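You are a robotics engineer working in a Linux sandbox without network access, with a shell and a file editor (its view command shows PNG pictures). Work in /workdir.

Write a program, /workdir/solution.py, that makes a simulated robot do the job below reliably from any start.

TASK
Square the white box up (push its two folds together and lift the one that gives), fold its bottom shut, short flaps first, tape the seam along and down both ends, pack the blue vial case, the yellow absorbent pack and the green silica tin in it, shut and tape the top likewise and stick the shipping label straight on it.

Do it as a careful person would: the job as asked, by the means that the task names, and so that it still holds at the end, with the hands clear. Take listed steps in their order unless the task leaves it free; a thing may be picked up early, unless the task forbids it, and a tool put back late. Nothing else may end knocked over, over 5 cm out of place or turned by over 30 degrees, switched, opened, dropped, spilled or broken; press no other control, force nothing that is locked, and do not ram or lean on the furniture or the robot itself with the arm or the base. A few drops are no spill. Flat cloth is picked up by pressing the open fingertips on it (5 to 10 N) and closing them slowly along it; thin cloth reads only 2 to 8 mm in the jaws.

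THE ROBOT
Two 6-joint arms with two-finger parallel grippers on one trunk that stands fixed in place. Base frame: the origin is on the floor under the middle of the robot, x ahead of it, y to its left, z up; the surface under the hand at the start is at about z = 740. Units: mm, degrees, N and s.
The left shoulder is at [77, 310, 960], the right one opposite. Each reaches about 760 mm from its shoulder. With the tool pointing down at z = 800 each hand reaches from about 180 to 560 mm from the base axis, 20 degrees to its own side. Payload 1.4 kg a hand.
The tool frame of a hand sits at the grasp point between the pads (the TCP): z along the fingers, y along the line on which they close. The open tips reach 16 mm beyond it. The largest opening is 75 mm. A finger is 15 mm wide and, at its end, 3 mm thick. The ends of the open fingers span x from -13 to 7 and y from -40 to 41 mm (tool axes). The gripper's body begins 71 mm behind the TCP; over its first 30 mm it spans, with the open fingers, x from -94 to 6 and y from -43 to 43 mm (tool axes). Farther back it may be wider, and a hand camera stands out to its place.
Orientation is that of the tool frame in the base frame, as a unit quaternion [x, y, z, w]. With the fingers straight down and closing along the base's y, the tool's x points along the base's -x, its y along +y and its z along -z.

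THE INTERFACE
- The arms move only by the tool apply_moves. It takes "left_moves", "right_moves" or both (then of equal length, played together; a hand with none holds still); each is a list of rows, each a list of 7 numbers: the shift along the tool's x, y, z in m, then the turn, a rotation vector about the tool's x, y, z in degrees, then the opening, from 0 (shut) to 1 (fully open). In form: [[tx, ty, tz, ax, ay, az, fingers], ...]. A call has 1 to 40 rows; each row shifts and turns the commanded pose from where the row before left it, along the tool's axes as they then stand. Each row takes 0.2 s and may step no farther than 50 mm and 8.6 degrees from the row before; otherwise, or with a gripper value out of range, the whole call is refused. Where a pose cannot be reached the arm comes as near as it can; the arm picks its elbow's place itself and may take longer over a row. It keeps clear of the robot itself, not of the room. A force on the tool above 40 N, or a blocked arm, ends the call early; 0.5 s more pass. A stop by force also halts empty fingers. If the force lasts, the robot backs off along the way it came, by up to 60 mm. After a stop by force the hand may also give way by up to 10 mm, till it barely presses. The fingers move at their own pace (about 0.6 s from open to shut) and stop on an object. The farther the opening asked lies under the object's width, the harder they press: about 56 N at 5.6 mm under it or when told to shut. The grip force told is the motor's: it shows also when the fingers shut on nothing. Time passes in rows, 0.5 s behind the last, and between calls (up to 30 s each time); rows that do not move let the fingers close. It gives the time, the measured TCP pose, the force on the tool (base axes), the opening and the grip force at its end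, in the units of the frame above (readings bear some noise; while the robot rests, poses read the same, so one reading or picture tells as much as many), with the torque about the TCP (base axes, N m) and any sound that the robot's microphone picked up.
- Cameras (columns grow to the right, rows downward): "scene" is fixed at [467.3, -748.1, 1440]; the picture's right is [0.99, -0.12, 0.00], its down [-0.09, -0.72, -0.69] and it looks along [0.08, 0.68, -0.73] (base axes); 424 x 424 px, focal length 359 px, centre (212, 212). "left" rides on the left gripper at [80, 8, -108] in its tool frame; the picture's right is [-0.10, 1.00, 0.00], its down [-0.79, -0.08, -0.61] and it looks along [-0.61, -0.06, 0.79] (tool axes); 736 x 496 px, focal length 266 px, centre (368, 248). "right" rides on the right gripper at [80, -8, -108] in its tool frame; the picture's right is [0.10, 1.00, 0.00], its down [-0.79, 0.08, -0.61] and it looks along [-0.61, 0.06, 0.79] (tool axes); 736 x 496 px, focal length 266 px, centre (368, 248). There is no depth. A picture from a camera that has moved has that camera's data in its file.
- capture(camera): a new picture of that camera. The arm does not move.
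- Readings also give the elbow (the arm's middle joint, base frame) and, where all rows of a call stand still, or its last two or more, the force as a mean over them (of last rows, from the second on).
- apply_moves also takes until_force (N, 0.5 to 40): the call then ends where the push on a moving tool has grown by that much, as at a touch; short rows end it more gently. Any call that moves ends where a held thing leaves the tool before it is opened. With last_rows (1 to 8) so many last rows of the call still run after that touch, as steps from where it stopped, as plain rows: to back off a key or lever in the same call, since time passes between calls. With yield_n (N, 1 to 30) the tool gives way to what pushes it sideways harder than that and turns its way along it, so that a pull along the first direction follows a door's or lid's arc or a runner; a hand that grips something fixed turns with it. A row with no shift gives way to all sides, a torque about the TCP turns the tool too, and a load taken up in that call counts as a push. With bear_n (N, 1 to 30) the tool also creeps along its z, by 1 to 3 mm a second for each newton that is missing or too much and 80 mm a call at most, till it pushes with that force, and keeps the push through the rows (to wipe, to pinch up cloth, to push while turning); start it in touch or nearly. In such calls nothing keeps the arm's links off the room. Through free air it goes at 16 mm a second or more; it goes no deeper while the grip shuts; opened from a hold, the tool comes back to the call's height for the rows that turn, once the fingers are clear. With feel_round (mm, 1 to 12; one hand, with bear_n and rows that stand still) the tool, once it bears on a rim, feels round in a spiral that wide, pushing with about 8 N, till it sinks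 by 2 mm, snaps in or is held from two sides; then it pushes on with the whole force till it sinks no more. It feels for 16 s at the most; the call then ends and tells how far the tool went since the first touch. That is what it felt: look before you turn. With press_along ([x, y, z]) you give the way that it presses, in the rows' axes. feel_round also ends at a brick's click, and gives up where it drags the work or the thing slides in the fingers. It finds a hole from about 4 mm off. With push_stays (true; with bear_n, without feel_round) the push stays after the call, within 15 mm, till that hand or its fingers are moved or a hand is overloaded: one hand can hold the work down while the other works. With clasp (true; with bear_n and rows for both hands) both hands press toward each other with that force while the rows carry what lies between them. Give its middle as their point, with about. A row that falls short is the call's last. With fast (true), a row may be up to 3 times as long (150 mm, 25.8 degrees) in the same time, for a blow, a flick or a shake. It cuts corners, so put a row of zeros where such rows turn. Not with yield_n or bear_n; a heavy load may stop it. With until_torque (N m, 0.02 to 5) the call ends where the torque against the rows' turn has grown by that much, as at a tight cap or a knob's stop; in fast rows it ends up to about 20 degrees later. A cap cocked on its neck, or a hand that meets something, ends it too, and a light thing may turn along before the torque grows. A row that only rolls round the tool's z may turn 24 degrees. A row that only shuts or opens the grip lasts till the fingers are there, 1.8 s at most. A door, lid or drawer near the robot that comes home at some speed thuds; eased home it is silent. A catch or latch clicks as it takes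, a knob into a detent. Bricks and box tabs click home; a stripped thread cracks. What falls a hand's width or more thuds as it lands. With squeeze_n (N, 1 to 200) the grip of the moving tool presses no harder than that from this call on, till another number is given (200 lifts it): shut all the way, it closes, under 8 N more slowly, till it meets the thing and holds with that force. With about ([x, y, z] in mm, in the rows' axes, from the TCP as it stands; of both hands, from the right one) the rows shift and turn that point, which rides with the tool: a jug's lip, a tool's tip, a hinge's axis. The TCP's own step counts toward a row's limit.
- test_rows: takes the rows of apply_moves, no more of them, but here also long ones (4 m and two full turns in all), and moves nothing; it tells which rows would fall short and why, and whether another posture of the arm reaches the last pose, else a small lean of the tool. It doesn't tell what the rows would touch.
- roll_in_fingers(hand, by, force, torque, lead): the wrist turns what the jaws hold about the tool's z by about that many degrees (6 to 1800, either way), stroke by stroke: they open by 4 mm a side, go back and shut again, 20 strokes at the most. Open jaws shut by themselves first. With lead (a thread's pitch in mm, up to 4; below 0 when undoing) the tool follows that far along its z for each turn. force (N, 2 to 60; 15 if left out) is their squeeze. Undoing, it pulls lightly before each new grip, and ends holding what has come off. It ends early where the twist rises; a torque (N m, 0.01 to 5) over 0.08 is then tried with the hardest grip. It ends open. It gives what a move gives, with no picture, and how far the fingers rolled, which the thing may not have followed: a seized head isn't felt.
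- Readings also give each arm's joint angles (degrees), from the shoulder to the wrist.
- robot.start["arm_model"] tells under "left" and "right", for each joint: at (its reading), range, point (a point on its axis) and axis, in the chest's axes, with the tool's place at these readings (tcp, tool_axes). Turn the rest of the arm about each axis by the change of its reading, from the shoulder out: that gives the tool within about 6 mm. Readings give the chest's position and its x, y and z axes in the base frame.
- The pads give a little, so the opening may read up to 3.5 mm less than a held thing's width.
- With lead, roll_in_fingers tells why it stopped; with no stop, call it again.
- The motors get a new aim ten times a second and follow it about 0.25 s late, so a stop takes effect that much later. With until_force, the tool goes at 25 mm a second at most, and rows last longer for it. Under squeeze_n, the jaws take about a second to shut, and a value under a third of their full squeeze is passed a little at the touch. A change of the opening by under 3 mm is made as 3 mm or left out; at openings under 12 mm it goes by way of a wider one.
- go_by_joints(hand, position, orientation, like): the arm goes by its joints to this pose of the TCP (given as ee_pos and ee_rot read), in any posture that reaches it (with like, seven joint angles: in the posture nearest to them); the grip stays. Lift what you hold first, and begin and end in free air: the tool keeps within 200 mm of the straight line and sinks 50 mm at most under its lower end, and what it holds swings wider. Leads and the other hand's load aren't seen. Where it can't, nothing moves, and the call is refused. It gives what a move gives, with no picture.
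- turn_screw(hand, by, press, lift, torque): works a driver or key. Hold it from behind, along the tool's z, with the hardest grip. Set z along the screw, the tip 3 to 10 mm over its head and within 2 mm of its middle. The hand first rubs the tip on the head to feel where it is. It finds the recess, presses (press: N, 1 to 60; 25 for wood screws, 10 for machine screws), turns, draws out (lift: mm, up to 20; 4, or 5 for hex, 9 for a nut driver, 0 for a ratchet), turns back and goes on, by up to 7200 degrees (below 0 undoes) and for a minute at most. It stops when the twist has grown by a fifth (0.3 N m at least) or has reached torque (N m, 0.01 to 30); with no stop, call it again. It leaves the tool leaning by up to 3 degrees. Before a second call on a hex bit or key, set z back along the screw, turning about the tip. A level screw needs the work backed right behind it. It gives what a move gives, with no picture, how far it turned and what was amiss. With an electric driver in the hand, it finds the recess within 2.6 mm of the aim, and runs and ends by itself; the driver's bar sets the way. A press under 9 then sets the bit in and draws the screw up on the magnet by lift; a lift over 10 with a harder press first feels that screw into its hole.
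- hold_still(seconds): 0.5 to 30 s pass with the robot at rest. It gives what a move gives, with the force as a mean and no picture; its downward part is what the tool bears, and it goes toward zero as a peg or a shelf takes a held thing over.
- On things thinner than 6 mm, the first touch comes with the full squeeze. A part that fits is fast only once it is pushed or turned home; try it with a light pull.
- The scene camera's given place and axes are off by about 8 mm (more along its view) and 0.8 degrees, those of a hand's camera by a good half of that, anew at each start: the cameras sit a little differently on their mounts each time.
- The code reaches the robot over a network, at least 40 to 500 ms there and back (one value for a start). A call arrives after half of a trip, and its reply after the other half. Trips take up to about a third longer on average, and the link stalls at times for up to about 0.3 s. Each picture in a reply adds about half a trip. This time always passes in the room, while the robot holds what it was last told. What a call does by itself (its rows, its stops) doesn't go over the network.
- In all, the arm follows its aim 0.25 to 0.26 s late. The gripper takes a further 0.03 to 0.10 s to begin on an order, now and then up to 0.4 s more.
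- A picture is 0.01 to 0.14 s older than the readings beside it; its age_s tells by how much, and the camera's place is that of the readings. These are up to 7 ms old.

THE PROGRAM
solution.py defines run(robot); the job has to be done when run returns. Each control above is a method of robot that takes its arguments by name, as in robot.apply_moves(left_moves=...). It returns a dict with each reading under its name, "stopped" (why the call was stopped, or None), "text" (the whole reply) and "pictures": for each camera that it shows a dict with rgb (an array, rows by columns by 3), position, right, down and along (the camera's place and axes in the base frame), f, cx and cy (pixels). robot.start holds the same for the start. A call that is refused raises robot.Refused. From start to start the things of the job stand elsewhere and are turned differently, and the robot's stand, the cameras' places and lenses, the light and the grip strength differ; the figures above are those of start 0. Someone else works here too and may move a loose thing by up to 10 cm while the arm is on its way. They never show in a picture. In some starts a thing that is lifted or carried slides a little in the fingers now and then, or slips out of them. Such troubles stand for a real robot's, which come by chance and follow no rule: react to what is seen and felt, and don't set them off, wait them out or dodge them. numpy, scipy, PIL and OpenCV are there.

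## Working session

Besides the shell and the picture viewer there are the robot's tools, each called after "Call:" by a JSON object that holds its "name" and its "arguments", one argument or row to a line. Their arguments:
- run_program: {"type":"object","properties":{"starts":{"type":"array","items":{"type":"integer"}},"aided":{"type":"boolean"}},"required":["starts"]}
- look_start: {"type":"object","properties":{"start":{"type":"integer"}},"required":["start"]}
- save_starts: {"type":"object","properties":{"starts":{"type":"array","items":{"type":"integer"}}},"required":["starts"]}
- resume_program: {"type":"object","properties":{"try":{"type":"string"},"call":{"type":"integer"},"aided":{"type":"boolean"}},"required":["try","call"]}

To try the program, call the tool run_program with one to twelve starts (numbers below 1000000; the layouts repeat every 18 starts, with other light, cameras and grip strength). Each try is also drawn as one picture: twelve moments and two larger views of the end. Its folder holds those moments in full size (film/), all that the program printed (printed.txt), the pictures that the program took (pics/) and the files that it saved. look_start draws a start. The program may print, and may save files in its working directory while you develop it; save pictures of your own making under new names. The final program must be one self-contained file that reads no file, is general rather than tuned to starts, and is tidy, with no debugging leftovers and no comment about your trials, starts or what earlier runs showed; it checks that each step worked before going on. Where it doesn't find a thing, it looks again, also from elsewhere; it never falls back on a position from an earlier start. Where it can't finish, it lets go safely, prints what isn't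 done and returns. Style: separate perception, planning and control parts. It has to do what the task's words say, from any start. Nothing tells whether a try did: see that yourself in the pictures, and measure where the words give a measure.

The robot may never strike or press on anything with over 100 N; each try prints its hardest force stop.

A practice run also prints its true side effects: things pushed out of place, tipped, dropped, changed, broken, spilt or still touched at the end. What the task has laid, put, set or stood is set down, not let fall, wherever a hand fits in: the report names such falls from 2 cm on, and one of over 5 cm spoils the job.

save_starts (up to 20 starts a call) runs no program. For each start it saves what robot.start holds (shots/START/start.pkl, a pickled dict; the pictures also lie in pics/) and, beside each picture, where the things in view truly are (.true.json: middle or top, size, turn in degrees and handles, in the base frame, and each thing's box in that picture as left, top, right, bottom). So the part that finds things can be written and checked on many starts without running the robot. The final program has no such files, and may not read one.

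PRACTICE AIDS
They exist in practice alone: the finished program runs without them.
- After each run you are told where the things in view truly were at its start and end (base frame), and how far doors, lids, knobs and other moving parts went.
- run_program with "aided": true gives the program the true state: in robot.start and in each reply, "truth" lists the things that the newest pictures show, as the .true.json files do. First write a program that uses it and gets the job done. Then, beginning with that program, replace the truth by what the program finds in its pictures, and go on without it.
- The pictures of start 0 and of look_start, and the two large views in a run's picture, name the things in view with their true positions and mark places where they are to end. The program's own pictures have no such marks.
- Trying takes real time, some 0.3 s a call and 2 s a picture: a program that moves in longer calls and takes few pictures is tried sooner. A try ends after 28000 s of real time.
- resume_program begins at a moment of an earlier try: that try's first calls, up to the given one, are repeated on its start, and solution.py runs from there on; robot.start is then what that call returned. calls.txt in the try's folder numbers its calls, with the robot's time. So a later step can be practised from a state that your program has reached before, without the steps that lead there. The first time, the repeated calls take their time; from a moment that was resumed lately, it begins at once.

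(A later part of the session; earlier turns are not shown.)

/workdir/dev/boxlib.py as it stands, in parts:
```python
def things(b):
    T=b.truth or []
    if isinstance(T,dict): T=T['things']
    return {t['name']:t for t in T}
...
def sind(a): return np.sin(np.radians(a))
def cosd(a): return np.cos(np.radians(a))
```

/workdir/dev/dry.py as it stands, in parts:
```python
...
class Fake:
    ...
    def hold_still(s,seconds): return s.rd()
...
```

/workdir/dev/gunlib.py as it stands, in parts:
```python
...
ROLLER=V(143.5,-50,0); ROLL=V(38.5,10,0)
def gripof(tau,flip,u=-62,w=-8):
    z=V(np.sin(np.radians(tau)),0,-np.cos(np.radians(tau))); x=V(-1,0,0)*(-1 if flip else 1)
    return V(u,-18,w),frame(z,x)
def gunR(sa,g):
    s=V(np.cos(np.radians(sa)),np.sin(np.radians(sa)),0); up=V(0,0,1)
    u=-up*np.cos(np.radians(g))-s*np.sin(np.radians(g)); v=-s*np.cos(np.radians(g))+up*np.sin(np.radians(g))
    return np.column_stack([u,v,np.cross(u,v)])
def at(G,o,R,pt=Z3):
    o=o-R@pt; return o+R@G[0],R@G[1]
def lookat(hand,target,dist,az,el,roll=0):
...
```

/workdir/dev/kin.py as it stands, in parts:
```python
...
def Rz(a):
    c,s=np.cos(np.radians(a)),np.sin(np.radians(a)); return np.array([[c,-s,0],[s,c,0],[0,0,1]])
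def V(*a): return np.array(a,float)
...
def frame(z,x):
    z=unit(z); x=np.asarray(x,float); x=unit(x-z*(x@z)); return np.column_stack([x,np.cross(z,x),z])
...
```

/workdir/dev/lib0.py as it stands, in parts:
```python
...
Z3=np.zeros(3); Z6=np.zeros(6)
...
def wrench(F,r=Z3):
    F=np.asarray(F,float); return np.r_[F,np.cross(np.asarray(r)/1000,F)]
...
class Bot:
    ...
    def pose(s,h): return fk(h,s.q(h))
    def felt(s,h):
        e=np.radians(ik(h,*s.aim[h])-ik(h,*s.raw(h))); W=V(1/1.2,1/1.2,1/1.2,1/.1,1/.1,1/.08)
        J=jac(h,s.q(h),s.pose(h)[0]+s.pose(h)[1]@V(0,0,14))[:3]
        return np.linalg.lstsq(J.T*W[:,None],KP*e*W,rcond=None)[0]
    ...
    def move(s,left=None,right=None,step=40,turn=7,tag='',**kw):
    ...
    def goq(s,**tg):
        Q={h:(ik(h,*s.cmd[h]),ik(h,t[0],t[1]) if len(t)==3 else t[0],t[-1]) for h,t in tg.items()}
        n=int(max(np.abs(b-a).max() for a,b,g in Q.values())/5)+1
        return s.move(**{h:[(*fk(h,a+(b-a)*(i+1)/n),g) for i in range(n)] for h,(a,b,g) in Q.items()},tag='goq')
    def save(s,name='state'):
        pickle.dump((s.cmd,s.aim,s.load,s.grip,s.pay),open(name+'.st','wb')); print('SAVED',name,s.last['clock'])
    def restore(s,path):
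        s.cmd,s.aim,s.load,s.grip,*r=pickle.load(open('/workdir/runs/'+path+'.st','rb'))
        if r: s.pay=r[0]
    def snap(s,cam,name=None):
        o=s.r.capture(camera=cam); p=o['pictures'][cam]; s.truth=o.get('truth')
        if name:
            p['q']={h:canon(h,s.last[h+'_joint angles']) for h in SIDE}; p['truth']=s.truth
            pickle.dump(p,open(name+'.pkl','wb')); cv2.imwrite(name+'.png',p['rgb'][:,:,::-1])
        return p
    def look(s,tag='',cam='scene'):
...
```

View /workdir/v/a.png

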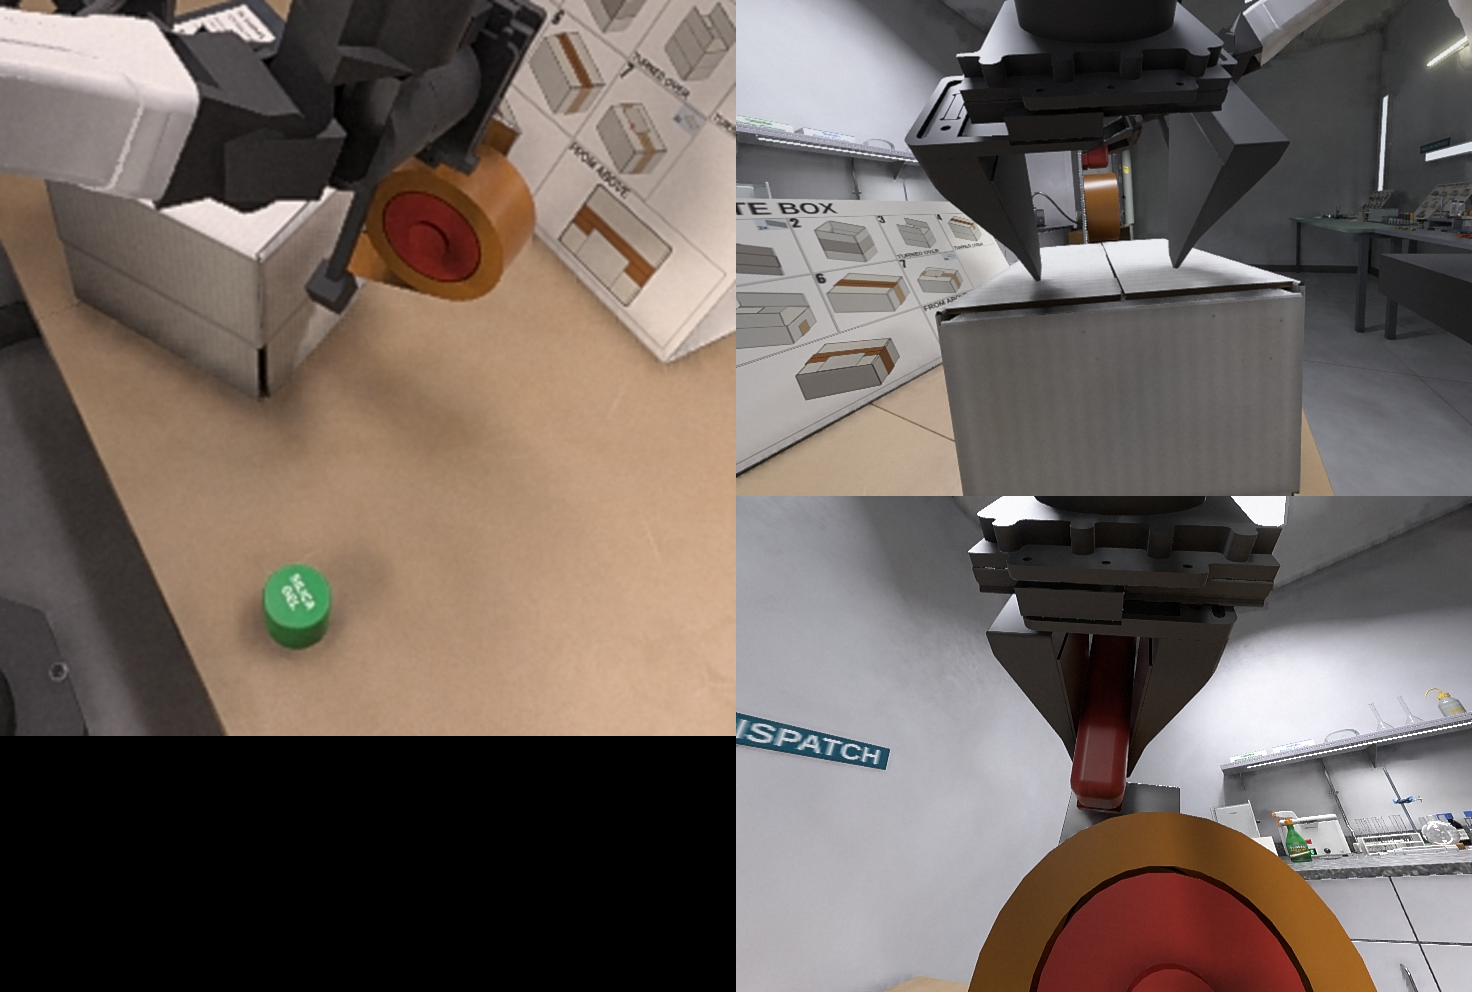

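```bash
cd /workdir/dev; cat >> boxlib.py <<'EOF'
def taper(b,o,S):
    G=gripof(15,1,-48); b.gun=G; sa=np.degrees(np.arctan2(S[1,0],S[0,0]))
    def g(al,dz,lean,F=Z3,side=0):
        p,R=at(G,o+S@V(al,side,dz),gunR(sa,lean),ROLLER); return p,R,0,wrench(S@np.asarray(F,float),o+S@V(al,side,dz)-p)
    def where():
        p,R=b.pose('right'); Rg=R@G[1].T; r=(p-Rg@G[0]+Rg@ROLLER-o)@S; u=Rg[:,0]@S
        t=things(b).get('red tape gun'); c=(V(*t['centre'])-o)@S if t else None
        return f"roller {r} lean {np.degrees(np.arctan2(-u[0],-u[2])):.0f} origin {(p-Rg@G[0]-o)@S} true {c}".replace('  ',' ').replace('[ ','[')
    return g,where
EOF
cat > e8.py <<'EOF'
def run(robot):
    b=Bot(robot); b.restore('045_start4/state'); b.verbose=False; up=V(0,0,1)
    o,S=V(480,-50,917),Rz(118); g,where=taper(b,o,S)
    def see(n): b.look(); b.snap('left','l'+n); print(where())
    b.move(right=g(-140,-45,-20),step=5,turn=4)
    b.move(right=g(-126,-45,-20),step=4); b.move(right=g(-126,-45,-20,(5,0,0))); see('a')
    b.move(right=g(-126,0,-20,(5,0,0)),step=5); see('b')
    b.move(right=[g(-114-12*cosd(a),2+12*sind(a),-20+a*50/90,(5*cosd(a),0,-6*sind(a))) for a in range(15,91,15)],turn=4); see('c')
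    b.move(right=g(-70,14,30,(0,0,-6)),step=6); see('d')
    b.move(right=g(-20,14,30,(0,0,-6)),step=6); see('e')
    b.save()
EOF
./mk boxlib.py e8.py; python3 dry.py 045_start4/s05
```

```text
dry ok
```

Call:
{"name": "resume_program", "arguments": {
  "try": "runs/045_start4",
  "call": 156,
  "aided": true
}}

```text
start 4: the program ran to its end; ended at 271 s after 17 calls; force stops 0; side effects: parcel back bottom is still touched; parcel front bottom is still touched; parcel gun is still touched; picture: runs/046_start4/film.png
truly, at the start (base frame, mm): white box middle [495.0, -25.0, 742.0], turned -90.0 degrees; blue vial case middle [490.0, 277.0, 759.0], turned 91.0 degrees; white box inside top [450.0, -25.0, 818.0], turned -90.0 degrees; yellow absorbent pack middle [490.0, 149.0, 755.0], turned -100.0 degrees; green silica tin middle [400.0, -365.0, 758.0], turned -90.0 degrees; shipping label middle [615.0, 240.0, 815.0], turned -90.0 degrees; white box back bottom flap middle [406.0, -175.0, 751.0], turned to 0.0 degrees (shut 90.0, open 0.0); white box right bottom flap middle [410.0, -210.0, 744.0], turned to -0.0 degrees (shut 90.0, open 0.0); white box front bottom flap middle [406.0, -25.0, 742.0], turned to 0.0 degrees (shut 90.0, open 0.0); white box left bottom flap middle [410.0, 10.0, 748.0], turned to 0.0 degrees (shut 90.0, open 0.0); white box back wall middle [495.0, -175.0, 751.0], turned to 178.0 degrees (shut 90.0, open 0.0); white box left wall middle [495.0, 10.0, 748.0], turned to 2.0 degrees (shut 90.0, open 0.0); white box right wall middle [495.0, -210.0, 744.0], turned to 2.0 degrees (shut 90.0, open 0.0); label feeder middle [641.0, 240.0, 777.0], turned -90.0 degrees; white box left top flap middle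 [580.0, 10.0, 748.0], turned to 0.0 degrees (shut 90.0, open 0.0); white box back top flap middle [584.0, -175.0, 751.0], turned to 0.0 degrees (shut 90.0, open 0.0)
truly, at the end (base frame, mm): white box middle [410.0, -82.0, 866.0], turned -62.0 degrees; blue vial case middle [490.0, 277.0, 759.0], turned 91.0 degrees; white box inside top [477.0, -46.0, 911.0], turned -62.0 degrees; green silica tin middle [400.0, -365.0, 758.0], turned -90.0 degrees; white box left bottom flap middle [443.0, 17.0, 910.0], turned to 94.8 degrees (shut 90.0, open 0.0); white box left wall middle [427.0, 51.0, 866.0], turned to 88.1 degrees (shut 90.0, open 0.0); red tape gun middle [468.0, -43.0, 1078.0], turned -63.0 degrees; white box front bottom flap middle [443.0, -64.0, 917.0], turned to 90.1 degrees (shut 90.0, open 0.0); white box back bottom flap middle [514.0, -32.0, 917.0], turned to 90.3 degrees (shut 90.0, open 0.0); white box back wall middle [548.0, -14.0, 866.0], turned to 91.9 degrees (shut 90.0, open 0.0); white box right bottom flap middle [514.0, -113.0, 913.0], turned to 90.0 degrees (shut 90.0, open 0.0); white box front top flap middle [410.0, -82.0, 778.0], turned to 0.3 degrees (shut 90.0, open 0.0); white box right wall middle [531.0, -147.0, 866.0], turned to 88.1 degrees (shut 90.0, open 0.0); white box right top flap middle [531.0, -147.0, 782.0], turned to -0.0 degrees (shut 90.0, open 0.0); label feeder middle [641.0, 240.0, 777.0], turned -90.0 degrees
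truly, parts that move: white box back bottom flap turns from 90 (shut) to 0 (open) degrees: 0 at the start, 0 to 90.3 on the way, 90.3 at the end; white box right bottom flap turns from 90 (shut) to 0 (open) degrees: -0 at the start, -0 to 90 on the way, 90 at the end; white box front bottom flap turns from 90 (shut) to 0 (open) degrees: 0 at the start, 0 to 90.1 on the way, 90.1 at the end; white box left bottom flap turns from 90 (shut) to 0 (open) degrees: 0 at the start, 0 to 94.8 on the way, 94.8 at the end; white box back wall turns from 90 (shut) to 0 (open) degrees: 178 at the start, 90.8 to 178 on the way, 91.9 at the end; white box left wall turns from 90 (shut) to 0 (open) degrees: 2 at the start, 2 to 89.2 on the way, 88.1 at the end; white box right wall turns from 90 (shut) to 0 (open) degrees: 2 at the start, 2 to 89.2 on the way, 88.1 at the end; white box left top flap turns from 90 (shut) to 0 (open) degrees: 0 at the start, 0 to 0 on the way, 0 at the end
   [1] bbf=90 box [409, -82, 867] yaw -62 tilt 90; btf=1 bw=92[548, -15, 867] fbf=90 gun [578, -248, 989] yaw 115 tilt 90; lbf=95 lw=88 rbf=90 rw=88
roller [-121.3  0.4 -46.3] lean -21 origin [-219.1  -0.7  69.9] true [-220.8  6.4  72. ]
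   [2] bbf=90 box [410, -82, 866] yaw -62 tilt 90; bw=92[548, -14, 866] fbf=90 gun [577, -244, 1036] yaw 115 tilt 91; lbf=95 lw=88 rbf=90 rw=88
roller [-115.   0.1  2.7] lean -22 origin [-215.9  -0.9 116.3] true [-216.8  5.4 119. ]
   [3] bbf=90 box [410, -82, 866] yaw -62 tilt 90; bw=92[548, -14, 866] fbf=90 gun [511, -118, 1080] yaw -60 tilt 90; lbf=95 lw=88 rbf=90 rw=88
roller [-99.8  0.7  8.4] lean 27 origin [-78.1 -1.3 158.8] true [-74.6  4.6 163. ]
   [4] bbf=90 box [410, -82, 866] yaw -62 tilt 90; bw=92[548, -14, 866] fbf=90 gun [491, -88, 1078] yaw -63 tilt 90; lbf=95 lw=88 rbf=90 rw=88
roller [-68.4  5.1  8.9] lean 30 origin [-40.8  0.7 158.2] true [-38.7  8.1 161. ]
   [5] bbf=90 box [410, -82, 866] yaw -62 tilt 90; bw=92[548, -14, 866] fbf=90 gun [468, -43, 1078] yaw -63 tilt 89; lbf=95 lw=88 rbf=90 rw=88
roller [-19.  5.  9.4] lean 30 origin [8.9  0.4 158.8] true [11.8  7.3 161. ]
SAVED state 269.9
```

```bash
cd /workdir/dev; tail -1 ../runs/046_start4/calls.txt; cat > two.py <<'EOF'
import sys,cv2,numpy as np
# two.py run x0 y0 x1 y1 scale cols files : hand pictures turned upright and cropped; scene pictures cropped to the middle
r='/workdir/runs/'+sys.argv[1]+'_start4/' if len(sys.argv[1])==3 else sys.argv[1]; x0,y0,x1,y1=map(int,sys.argv[2:6]); sc=float(sys.argv[6]); cols=int(sys.argv[7]); ims=[]
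W,H=int((x1-x0)*sc),int((y1-y0)*sc)
for f in sys.argv[8:]:
    im=cv2.imread(r+f+'.png')
    if im.shape[1]==736: im=im[::-1,::-1][y0:y1,x0:x1]
    else: h=int(240*H/W); im=im[200-h//2:200+h//2,100:340]
    im=cv2.resize(im,(W,H),interpolation=cv2.INTER_CUBIC); cv2.putText(im,f,(4,14),0,0.5,(0,255,255),1); ims.append(im)
while len(ims)%cols: ims.append(ims[0]*0)
cv2.imwrite('/workdir/v/a.png',np.vstack([np.hstack(ims[i:i+cols]) for i in range(0,len(ims),cols)]))
EOF
python3 two.py 046 270 150 470 310 2.2 3 lb lc ld le s04 s05
```

```text
173 270.4 s capture
```

View /workdir/v/a.png

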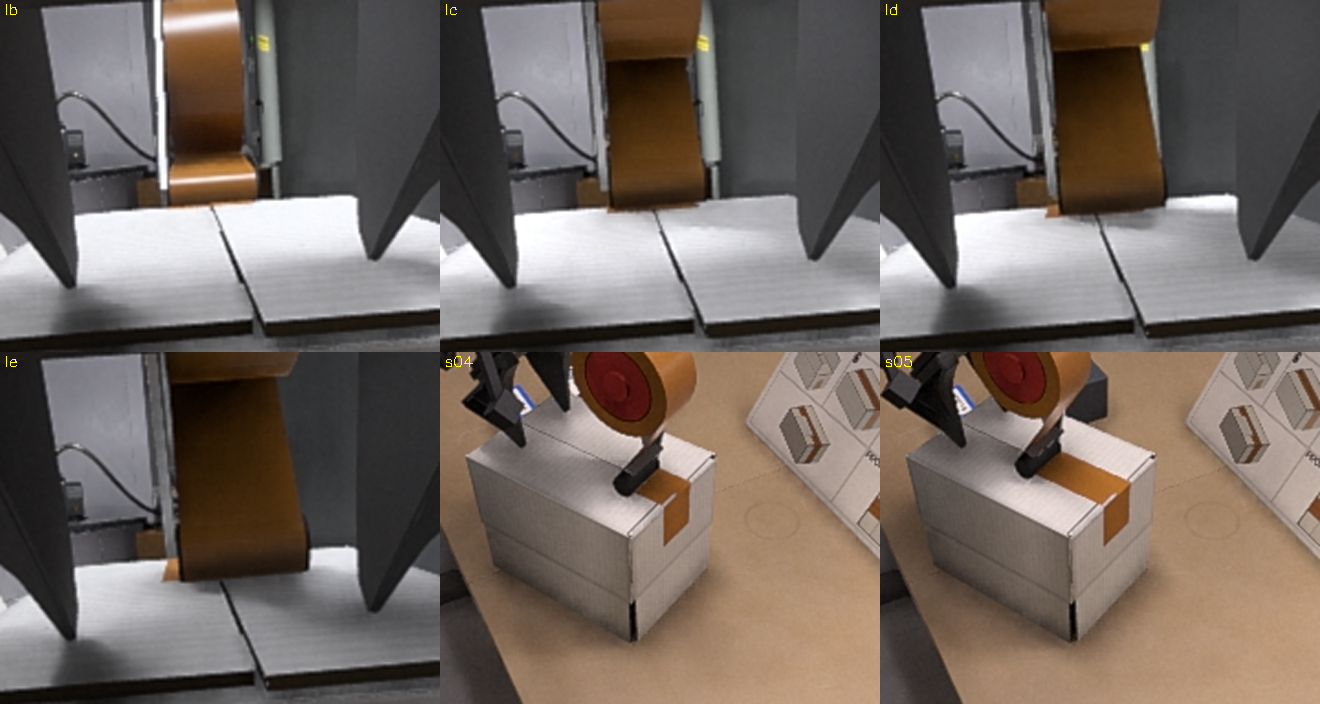

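```bash
cd /workdir/dev; cat > e8.py <<'EOF'
def run(robot):
    b=Bot(robot); b.restore('046_start4/state'); b.verbose=False; up=V(0,0,1)
    o,S=V(479,-48,917),Rz(118); g,where=taper(b,o,S)
    def see(n): b.look(); b.snap('left','l'+n); print(where(),b.felt('right')@S)
    b.move(left=(b.cmd['left'][0]+V(0,0,50),None,1),step=8); see('a')
    b.move(left=(b.cmd['left'][0]+V(60,120,0),None,1),step=20)
    b.goq(left=(*lookat('left',o+S@V(113,0,-20),300,-95,5),1))
    b.move(right=g(40,14,30,(0,0,-6),-5),step=6); see('b')
    b.move(right=g(100,14,45,(0,0,-6),-5),step=6,turn=3); see('c')
    b.save('edge')
    b.move(right=[g(114+12*sind(a),2+12*cosd(a),50+a*10/90,(0,0,-6*cosd(a)),-5) for a in range(0,91,15)],turn=4); see('d')
    b.move(right=g(126,-50,60,Z3,-5),step=5); see('e')
    b.save('down')
    b.move(right=g(126,-50,30,Z3,-5),turn=3); see('f')
    b.move(right=g(180,-50,30,Z3,-5),step=6); see('g')
    b.save()
EOF
./mk boxlib.py e8.py; python3 dry.py 046_start4/s05
```

```text
["320: b.goq(left=(*lookat('left',o+S@V(113,0,-20),300,-95,5),1))", "233: return s.move(**{h:[(*fk(h,a+(b-a)*(i+1)/n),g) for i in range(n)] for h,(a,b,g) in Q.items()},tag='goq')"] ValueError('LIMIT left [ 17.5  42.8 115.   88.5  77.  -98.3] at [389.1 225.8 912.4]')line 62  N=7 {'l-r': (-9, 2, 1, 6)}
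line 63  N=7 {'l-r': (0, 1, 1, 0)}
```

```bash
cd /workdir/dev; python3 - <<'EOF'
s=open('e8.py').read()
s=s.replace("b.cmd['left'][0]+V(0,0,50),None,1)","b.cmd['left'][0]+S@V(35,0,30),None,1)").replace("V(60,120,0)","V(30,200,20)")
s=s.replace("b.goq(left=(*lookat('left',o+S@V(113,0,-20),300,-95,5),1))","b.move(left=(V(520,330,900),frame((0.25,-0.6,-0.75),(0,1,0)),1),step=20)")
open('e8.py','w').write(s)
EOF
./mk boxlib.py e8.py; python3 dry.py 046_start4/s05
```

```text
dry ok
```

Call:
{"name": "resume_program", "arguments": {
  "try": "runs/046_start4",
  "call": 173,
  "aided": true
}}

```text
start 4: the program ran to its end; ended at 299 s after 23 calls; force stops 0; side effects: parcel gun is still touched; picture: runs/047_start4/film.png
truly, at the start (base frame, mm): white box middle [495.0, -25.0, 742.0], turned -90.0 degrees; blue vial case middle [490.0, 277.0, 759.0], turned 91.0 degrees; white box inside top [450.0, -25.0, 818.0], turned -90.0 degrees; yellow absorbent pack middle [490.0, 149.0, 755.0], turned -100.0 degrees; green silica tin middle [400.0, -365.0, 758.0], turned -90.0 degrees; shipping label middle [615.0, 240.0, 815.0], turned -90.0 degrees; white box back bottom flap middle [406.0, -175.0, 751.0], turned to 0.0 degrees (shut 90.0, open 0.0); white box right bottom flap middle [410.0, -210.0, 744.0], turned to -0.0 degrees (shut 90.0, open 0.0); white box front bottom flap middle [406.0, -25.0, 742.0], turned to 0.0 degrees (shut 90.0, open 0.0); white box left bottom flap middle [410.0, 10.0, 748.0], turned to 0.0 degrees (shut 90.0, open 0.0); white box back wall middle [495.0, -175.0, 751.0], turned to 178.0 degrees (shut 90.0, open 0.0); white box left wall middle [495.0, 10.0, 748.0], turned to 2.0 degrees (shut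 90.0, open 0.0); white box right wall middle [495.0, -210.0, 744.0], turned to 2.0 degrees (shut 90.0, open 0.0); label feeder middle [641.0, 240.0, 777.0], turned -90.0 degrees; white box left top flap middle [580.0, 10.0, 748.0], turned to 0.0 degrees (shut 90.0, open 0.0); white box back top flap middle [584.0, -175.0, 751.0], turned to 0.0 degrees (shut 90.0, open 0.0)
truly, at the end (base frame, mm): white box middle [415.0, -80.0, 866.0], turned -58.0 degrees; blue vial case middle [490.0, 277.0, 759.0], turned 91.0 degrees; white box inside top [480.0, -40.0, 911.0], turned -58.0 degrees; yellow absorbent pack middle [490.0, 178.0, 755.0], turned -90.0 degrees; green silica tin middle [400.0, -365.0, 758.0], turned -90.0 degrees; shipping label middle [615.0, 240.0, 815.0], turned -90.0 degrees; red tape gun middle [380.0, 143.0, 1017.0], turned -59.0 degrees; label feeder middle [641.0, 240.0, 777.0], turned -90.0 degrees; white box left wall middle [422.0, 53.0, 866.0], turned to 88.1 degrees (shut 90.0, open 0.0); white box back bottom flap middle [515.0, -23.0, 917.0], turned to 90.3 degrees (shut 90.0, open 0.0); white box front bottom flap middle [447.0, -60.0, 917.0], turned to 90.1 degrees (shut 90.0, open 0.0); white box left top flap middle [422.0, 53.0, 782.0], turned to 0.0 degrees (shut 90.0, open 0.0); white box back wall middle [548.0, -3.0, 866.0], turned to 91.9 degrees (shut 90.0, open 0.0); white box right bottom flap middle [521.0, -104.0, 913.0], turned to 90.0 degrees (shut 90.0, open 0.0); white box back top flap middle [547.0, -3.0, 778.0], turned to 1.1 degrees (shut 90.0, open 0.0); white box front top flap middle [416.0, -80.0, 778.0], turned to 1.2 degrees (shut 90.0, open 0.0)
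truly, parts that move: white box back bottom flap turns from 90 (shut) to 0 (open) degrees: 0 at the start, 0 to 90.3 on the way, 90.3 at the end; white box right bottom flap turns from 90 (shut) to 0 (open) degrees: -0 at the start, -0 to 90 on the way, 90 at the end; white box front bottom flap turns from 90 (shut) to 0 (open) degrees: 0 at the start, 0 to 90.1 on the way, 90.1 at the end; white box left bottom flap turns from 90 (shut) to 0 (open) degrees: 0 at the start, 0 to 94.8 on the way, 94.8 at the end; white box back wall turns from 90 (shut) to 0 (open) degrees: 178 at the start, 90.8 to 178 on the way, 91.9 at the end; white box left wall turns from 90 (shut) to 0 (open) degrees: 2 at the start, 2 to 89.2 on the way, 88.1 at the end; white box right wall turns from 90 (shut) to 0 (open) degrees: 2 at the start, 2 to 89.2 on the way, 88.1 at the end; white box left top flap turns from 90 (shut) to 0 (open) degrees: 0 at the start, 0 to 0 on the way, 0 at the end
   [1] bbf=90 box [412, -76, 866] yaw -57 tilt 90; bw=92[543, 4, 866] fbf=90 ftf=1 gun [468, -42, 1078] yaw -63 tilt 90; lbf=95 lw=88 rbf=90 rw=88
roller [-19.1  4.  10. ] lean 29 origin [7.6  0.1 159.5] true [10.5  6.9 161. ] [0.5 0.5 1.2]
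   [2] bbf=90 box [412, -76, 866] yaw -57 tilt 90; bw=92[543, 4, 866] fbf=90 ftf=1 gun [444, 15, 1078] yaw -62 tilt 90; lbf=95 lw=88 rbf=90 rw=88
roller [40.8 -1.5 11. ] lean 30 origin [68.5 -5.3 160.3] true [72.1  1.3 161. ] [0.3 0.4 1.5]
   [3] bbf=90 box [412, -76, 866] yaw -57 tilt 90; btf=1 bw=92[543, 4, 866] fbf=90 gun [399, 102, 1065] yaw -62 tilt 90; lbf=95 lw=88 rbf=90
roller [101.6 -4.2 12.8] lean 44 origin [166.4 -6.9 150.2] true [170.  0.2 148. ] [ 1.3 -0.7  2.9]
SAVED edge 285.9
   [4] bbf=90 box [412, -76, 866] yaw -57 tilt 90; btf=1 bw=92[544, 3, 866] fbf=90 gun [371, 158, 1033] yaw -61 tilt 91; lbf=95 lw=88 rbf=90
roller [132.4 -8.6  4.1] lean 59 origin [228.9 -8.3 121.5] true [232.6 -1.4 116. ] [-1.4 -1.   7.2]
   [5] bbf=90 box [413, -78, 866] yaw -57 tilt 90; btf=1 bw=92[545, 1, 866] fbf=90 ftf=1 gun [371, 157, 982] yaw -61 tilt 91; lw=88 rbf=90
roller [133.3 -8.4 -47.4] lean 58 origin [229.5 -8.  70.3] true [231.7 -0.9 65. ] [-1.4 -1.4  6.4]
SAVED down 292.2
   [6] bbf=90 box [415, -80, 866] yaw -58 tilt 90; btf=1 bw=92[548, -3, 866] fbf=90 ftf=1 gun [403, 97, 1016] yaw -60 tilt 91; lw=88 rbf=90
roller [131.5 -8.4 -46.4] lean 29 origin [157.9 -8.4 103.2] true [163.7 -1.  99. ] [-0.6  0.8  5.1]
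   [7] bbf=90 box [415, -80, 866] yaw -58 tilt 90; btf=1 bw=92[548, -3, 866] fbf=90 ftf=1 gun [380, 143, 1017] yaw -59 tilt 91; lw=88 rbf=90
roller [184.8 -8.6 -44.8] lean 29 origin [211.1 -8.4 104.9] true [215.1 -2.3 100. ] [-1.4  0.2  4.9]
SAVED state 298.6
```

```bash
cd /workdir/dev; tail -1 ../runs/047_start4/calls.txt; python3 two.py 047 0 0 736 496 0.75 3 le lf lg s03 s05 s07
```

```text
196 299.0 s capture
```

View /workdir/v/a.png

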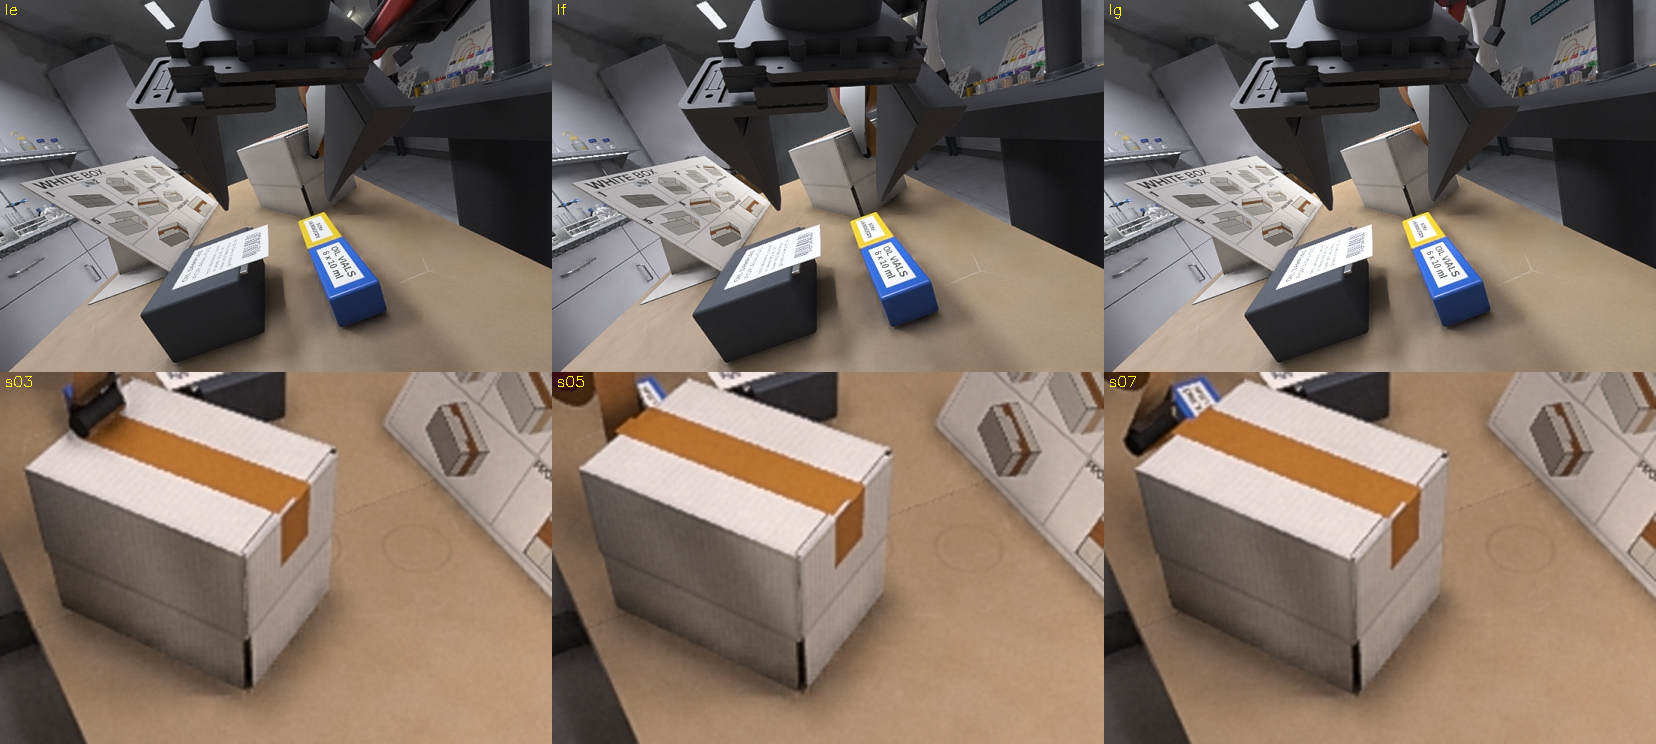

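```bash
cd /workdir/dev; cat > e9.py <<'EOF'
def run(robot):
    b=Bot(robot); b.restore('047_start4/state'); b.verbose=False; up=V(0,0,1)
    o,S=V(479,-48,917),Rz(118); g,where=taper(b,o,S)
    def see(n): b.look(); b.snap('left','l'+n)
    b.move(left=(V(440,330,900),frame((0.25,-0.6,-0.5),(0,1,0)),1),step=20); see('a')
    b.move(right=g(180,80,30),step=15); see('b')
    b.move(right=g(-150,80,10),step=25); 
    b.move(left=(V(400,150,900),frame((0.5,-0.7,-0.2),(0,0,-1)),1),step=20); see('c')
    b.save()
EOF
./mk boxlib.py e9.py; python3 dry.py 047_start4/s07
```

```text
["318: b.move(left=(V(440,330,900),frame((0.25,-0.6,-0.5),(0,1,0)),1),step=20); see('a')", '202: a,A=prev[h]; c,C=prev[h]=s.toraw(h,p0+(p-p0)*i/n,R0@Rot.from_rotvec(rv*i/n).as_matrix(),f0+(f-f0)*i/n)'] ValueError('LIMIT left [ 18.4  21.1 104.9  48.2  48.9 121.3] at [460. 330. 900.]')
```

```bash
cd /workdir/dev; sed -i 's/frame((0.25,-0.6,-0.5),(0,1,0))/frame((0.4,-0.6,-0.45),(0,0,-1))/' e9.py; ./mk boxlib.py e9.py; python3 dry.py 047_start4/s07
```

```text
dry ok
```

Call:
{"name": "resume_program", "arguments": {
  "try": "runs/047_start4",
  "call": 196,
  "aided": true
}}

```text
start 4: the program ran to its end; ended at 312 s after 10 calls; force stops 0; side effects: parcel gun is still touched; picture: runs/048_start4/film.png
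truly, at the start (base frame, mm): white box middle [495.0, -25.0, 742.0], turned -90.0 degrees; blue vial case middle [490.0, 277.0, 759.0], turned 91.0 degrees; white box inside top [450.0, -25.0, 818.0], turned -90.0 degrees; yellow absorbent pack middle [490.0, 149.0, 755.0], turned -100.0 degrees; green silica tin middle [400.0, -365.0, 758.0], turned -90.0 degrees; shipping label middle [615.0, 240.0, 815.0], turned -90.0 degrees; white box back bottom flap middle [406.0, -175.0, 751.0], turned to 0.0 degrees (shut 90.0, open 0.0); white box right bottom flap middle [410.0, -210.0, 744.0], turned to -0.0 degrees (shut 90.0, open 0.0); white box front bottom flap middle [406.0, -25.0, 742.0], turned to 0.0 degrees (shut 90.0, open 0.0); white box left bottom flap middle [410.0, 10.0, 748.0], turned to 0.0 degrees (shut 90.0, open 0.0); white box back wall middle [495.0, -175.0, 751.0], turned to 178.0 degrees (shut 90.0, open 0.0); white box left wall middle [495.0, 10.0, 748.0], turned to 2.0 degrees (shut 90.0, open 0.0); white box right wall middle [495.0, -210.0, 744.0], turned to 2.0 degrees (shut 90.0, open 0.0); label feeder middle [641.0, 240.0, 777.0], turned -90.0 degrees; white box left top flap middle [580.0, 10.0, 748.0], turned to 0.0 degrees (shut 90.0, open 0.0); white box back top flap middle [584.0, -175.0, 751.0], turned to 0.0 degrees (shut 90.0, open 0.0)
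truly, at the end (base frame, mm): white box middle [415.0, -80.0, 866.0], turned -58.0 degrees; blue vial case middle [490.0, 277.0, 759.0], turned 91.0 degrees; white box inside top [480.0, -40.0, 911.0], turned -58.0 degrees; green silica tin middle [400.0, -365.0, 758.0], turned -90.0 degrees; shipping label middle [615.0, 240.0, 815.0], turned -90.0 degrees; red tape gun middle [555.0, -203.0, 1151.0], turned -58.0 degrees; white box left wall middle [422.0, 53.0, 866.0], turned to 88.1 degrees (shut 90.0, open 0.0); white box left bottom flap middle [441.0, 20.0, 910.0], turned to 94.8 degrees (shut 90.0, open 0.0); white box left top flap middle [422.0, 53.0, 782.0], turned to 0.0 degrees (shut 90.0, open 0.0); white box back bottom flap middle [515.0, -23.0, 917.0], turned to 90.3 degrees (shut 90.0, open 0.0); white box back wall middle [548.0, -3.0, 866.0], turned to 91.9 degrees (shut 90.0, open 0.0); white box front bottom flap middle [447.0, -60.0, 917.0], turned to 90.1 degrees (shut 90.0, open 0.0); white box back top flap middle [547.0, -3.0, 778.0], turned to 1.1 degrees (shut 90.0, open 0.0); white box front top flap middle [416.0, -80.0, 778.0], turned to 1.2 degrees (shut 90.0, open 0.0); white box right bottom flap middle [521.0, -104.0, 913.0], turned to 90.0 degrees (shut 90.0, open 0.0); label feeder middle [641.0, 240.0, 777.0], turned -90.0 degrees
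truly, parts that move: white box back bottom flap turns from 90 (shut) to 0 (open) degrees: 0 at the start, 0 to 90.3 on the way, 90.3 at the end; white box right bottom flap turns from 90 (shut) to 0 (open) degrees: -0 at the start, -0 to 90 on the way, 90 at the end; white box front bottom flap turns from 90 (shut) to 0 (open) degrees: 0 at the start, 0 to 90.1 on the way, 90.1 at the end; white box left bottom flap turns from 90 (shut) to 0 (open) degrees: 0 at the start, 0 to 94.8 on the way, 94.8 at the end; white box back wall turns from 90 (shut) to 0 (open) degrees: 178 at the start, 91.9 to 178 on the way, 91.9 at the end; white box left wall turns from 90 (shut) to 0 (open) degrees: 2 at the start, 2 to 88.1 on the way, 88.1 at the end; white box right wall turns from 90 (shut) to 0 (open) degrees: 2 at the start, 2 to 88.1 on the way, 88.1 at the end; white box left top flap turns from 90 (shut) to 0 (open) degrees: 0 at the start, 0 to 0 on the way, 0 at the end
   [1] bbf=90 box [415, -80, 866] yaw -58 tilt 90; btf=1 bw=92[548, -3, 866] fbf=90 ftf=1 gun [380, 143, 1017] yaw -59 tilt 91; lw=88 rbf=90
   [2] bbf=90 box [415, -80, 866] yaw -58 tilt 90; btf=1 bw=92[548, -3, 866] fbf=90 ftf=1 gun [374, 144, 1147] yaw -59 tilt 91; lw=88 rbf=90
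   [3] bbf=90 box [415, -80, 866] yaw -58 tilt 90; btf=1 bw=92[548, -3, 866] fbf=90 ftf=1 gun [555, -203, 1151] yaw -58 tilt 91; lw=88 rbf=90
SAVED state 311.3
```

```bash
cd /workdir/dev; python3 two.py 048 150 100 600 400 1.2 2 la lb lc s03
```

```text
(no output)
```

View /workdir/v/a.png

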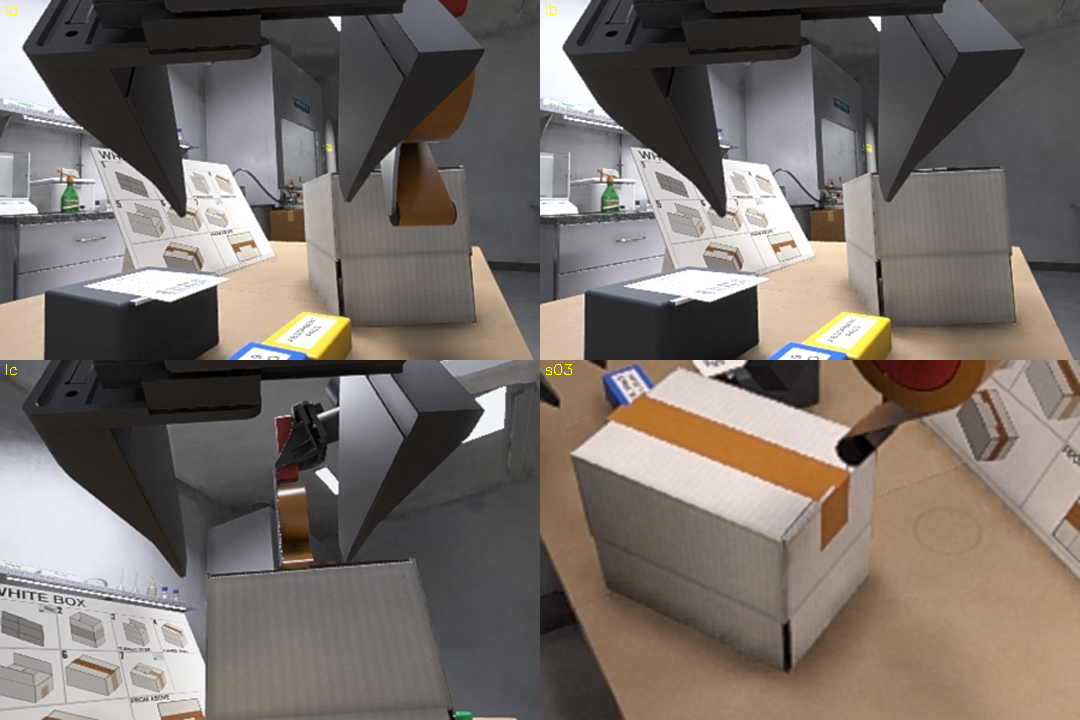

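```bash
cd /workdir/dev; cat > e9.py <<'EOF'
def run(robot):
    b=Bot(robot); b.restore('046_start4/state'); b.verbose=False; up=V(0,0,1)
    o,S=V(479,-48,917),Rz(118); g,where=taper(b,o,S)
    def see(n): b.look(); b.snap('left','l'+n); print(where(),b.felt('right')@S,robot.hold_still(seconds=0.5)['text'][-0:][:0])
    r=b.move(right=g(-20,24,30),step=3); see('a')
    r=b.move(right=g(-25,45,30),step=5); see('b')
    r=b.move(right=g(-40,80,25),step=5); see('c')
    r=b.move(right=g(-70,140,20),step=8); see('d'); print(r['text'][-600:])
    b.save()
EOF
./mk boxlib.py e9.py; python3 dry.py 047_start4/s07
```

```text
["318: r=b.move(right=g(-20,24,30),step=3); see('a')", "317: def see(n): b.look(); b.snap('left','l'+n); print(where(),b.felt('right')@S,robot.hold_still(seconds=0.5)['text'][-0:][:0])"] KeyError('text')
```

Call:
{"name": "resume_program", "arguments": {
  "try": "runs/046_start4",
  "call": 173,
  "aided": true
}}

```text
start 4: the program ran to its end; ended at 286 s after 16 calls; force stops 0; side effects: parcel back bottom is still touched; parcel front bottom is still touched; parcel gun is still touched; picture: runs/049_start4/film.png
truly, at the start (base frame, mm): white box middle [495.0, -25.0, 742.0], turned -90.0 degrees; blue vial case middle [490.0, 277.0, 759.0], turned 91.0 degrees; white box inside top [450.0, -25.0, 818.0], turned -90.0 degrees; yellow absorbent pack middle [490.0, 149.0, 755.0], turned -100.0 degrees; green silica tin middle [400.0, -365.0, 758.0], turned -90.0 degrees; shipping label middle [615.0, 240.0, 815.0], turned -90.0 degrees; white box back bottom flap middle [406.0, -175.0, 751.0], turned to 0.0 degrees (shut 90.0, open 0.0); white box right bottom flap middle [410.0, -210.0, 744.0], turned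 to -0.0 degrees (shut 90.0, open 0.0); white box front bottom flap middle [406.0, -25.0, 742.0], turned to 0.0 degrees (shut 90.0, open 0.0); white box left bottom flap middle [410.0, 10.0, 748.0], turned to 0.0 degrees (shut 90.0, open 0.0); white box back wall middle [495.0, -175.0, 751.0], turned to 178.0 degrees (shut 90.0, open 0.0); white box left wall middle [495.0, 10.0, 748.0], turned to 2.0 degrees (shut 90.0, open 0.0); white box right wall middle [495.0, -210.0, 744.0], turned to 2.0 degrees (shut 90.0, open 0.0); label feeder middle [641.0, 240.0, 777.0], turned -90.0 degrees; white box left top flap middle [580.0, 10.0, 748.0], turned to 0.0 degrees (shut 90.0, open 0.0); white box back top flap middle [584.0, -175.0, 751.0], turned to 0.0 degrees (shut 90.0, open 0.0)
truly, at the end (base frame, mm): white box middle [410.0, -82.0, 866.0], turned -62.0 degrees; blue vial case middle [490.0, 277.0, 759.0], turned 91.0 degrees; white box inside top [477.0, -46.0, 911.0], turned -62.0 degrees; green silica tin middle [400.0, -365.0, 758.0], turned -90.0 degrees; shipping label middle [615.0, 240.0, 815.0], turned -90.0 degrees; white box left bottom flap middle [443.0, 17.0, 910.0], turned to 94.8 degrees (shut 90.0, open 0.0); white box left wall middle [427.0, 51.0, 866.0], turned to 88.1 degrees (shut 90.0, open 0.0); red tape gun middle [503.0, -103.0, 1213.0], turned -59.0 degrees; white box front bottom flap middle [443.0, -64.0, 917.0], turned to 90.1 degrees (shut 90.0, open 0.0); white box back bottom flap middle [514.0, -32.0, 917.0], turned to 90.3 degrees (shut 90.0, open 0.0); white box back wall middle [548.0, -14.0, 866.0], turned to 91.9 degrees (shut 90.0, open 0.0); white box right bottom flap middle [514.0, -113.0, 913.0], turned to 90.0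 degrees (shut 90.0, open 0.0); white box front top flap middle [410.0, -82.0, 778.0], turned to 0.3 degrees (shut 90.0, open 0.0); white box right wall middle [531.0, -147.0, 866.0], turned to 88.1 degrees (shut 90.0, open 0.0); white box right top flap middle [531.0, -147.0, 782.0], turned to -0.0 degrees (shut 90.0, open 0.0); label feeder middle [641.0, 240.0, 777.0], turned -90.0 degrees
truly, parts that move: white box back bottom flap turns from 90 (shut) to 0 (open) degrees: 0 at the start, 0 to 90.3 on the way, 90.3 at the end; white box right bottom flap turns from 90 (shut) to 0 (open) degrees: -0 at the start, -0 to 90 on the way, 90 at the end; white box front bottom flap turns from 90 (shut) to 0 (open) degrees: 0 at the start, 0 to 90.1 on the way, 90.1 at the end; white box left bottom flap turns from 90 (shut) to 0 (open) degrees: 0 at the start, 0 to 94.8 on the way, 94.8 at the end; white box back wall turns from 90 (shut) to 0 (open) degrees: 178 at the start, 91.9 to 178 on the way, 91.9 at the end; white box left wall turns from 90 (shut) to 0 (open) degrees: 2 at the start, 2 to 88.1 on the way, 88.1 at the end; white box right wall turns from 90 (shut) to 0 (open) degrees: 2 at the start, 2 to 88.1 on the way, 88.1 at the end; white box left top flap turns from 90 (shut) to 0 (open) degrees: 0 at the start, 0 to 0 on the way, 0 at the end
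   [1] bbf=90 box [410, -82, 866] yaw -62 tilt 90; bw=92[548, -14, 866] fbf=90 gun [468, -38, 1091] yaw -61 tilt 90; lbf=95 lw=88 rbf=90 rw=88
roller [-15.6 -0.  23.7] lean 29 origin [10.1 -1.6 173.4] true [14.  5. 174.] [-1.1  0.5  5.6] 
   [2] bbf=90 box [410, -82, 866] yaw -62 tilt 90; bw=92[548, -14, 866] fbf=90 gun [469, -38, 1113] yaw -60 tilt 91; lbf=95 lw=88 rbf=90 rw=88
roller [-20.  -2.5 46.1] lean 29 origin [5.5 -2.7 195.9] true [13.5  4.1 196. ] [-0.2  1.8  5.2] 
   [3] bbf=90 box [410, -82, 866] yaw -62 tilt 90; bw=92[548, -14, 866] fbf=90 gun [483, -65, 1152] yaw -60 tilt 91; lbf=95 lw=88 rbf=90 rw=88
roller [-38.2 -1.8 82.4] lean 24 origin [-24.4 -2.5 233.8] true [-16.9  4.4 235. ] [-0.9  0.7  5.1] 
   [4] bbf=90 box [410, -82, 866] yaw -62 tilt 90; bw=92[548, -14, 866] fbf=90 gun [503, -103, 1213] yaw -59 tilt 91; lbf=95 lw=88 rbf=90 rw=88
roller [-68.4 -1.8 142.4] lean 19 origin [-67.8 -1.8 294.4] true [-59.8  4.6 296. ] [-0.7 -0.2  4.5] 
left_gripper_force: 0.2
left_joint angles: [31.1, 19.6, 0.0, 100.7, 17.7, 68.8, -27.7]
left_elbow: [153.0, 244.1, 1209.1]
right_ee_pos: [503.6, -77.5, 1249.5]
right_ee_rot: [-0.311, 0.731, 0.001, 0.607]
right_force: [-4.0, -1.9, -8.2]
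right_ft_torque: [0.19, 0.0, -0.03]
right_grip_width: 21.8
right_gripper_force: 59.7
right_joint angles: [30.9, 9.2, 0.0, 63.2, 33.1, 97.5, -20.9]
right_elbow: [112.9, -268.1, 1221.0]
right joints allow a turn about the tool's z of: [140.0, -90.0]
chest position: [-0.2, 0.1, 959.9]
chest axes: [[1.0, 0.0, 0.0002], [0.0, 1.0, 0.0], [-0.0002, 0.0, 1.0]]
heard: snap
SAVED state 284.3
```

```bash
cd /workdir/dev; python3 two.py 049 270 130 470 290 1.8 4 la lb lc ld s01 s02 s03 s04
```

```text
(no output)
```

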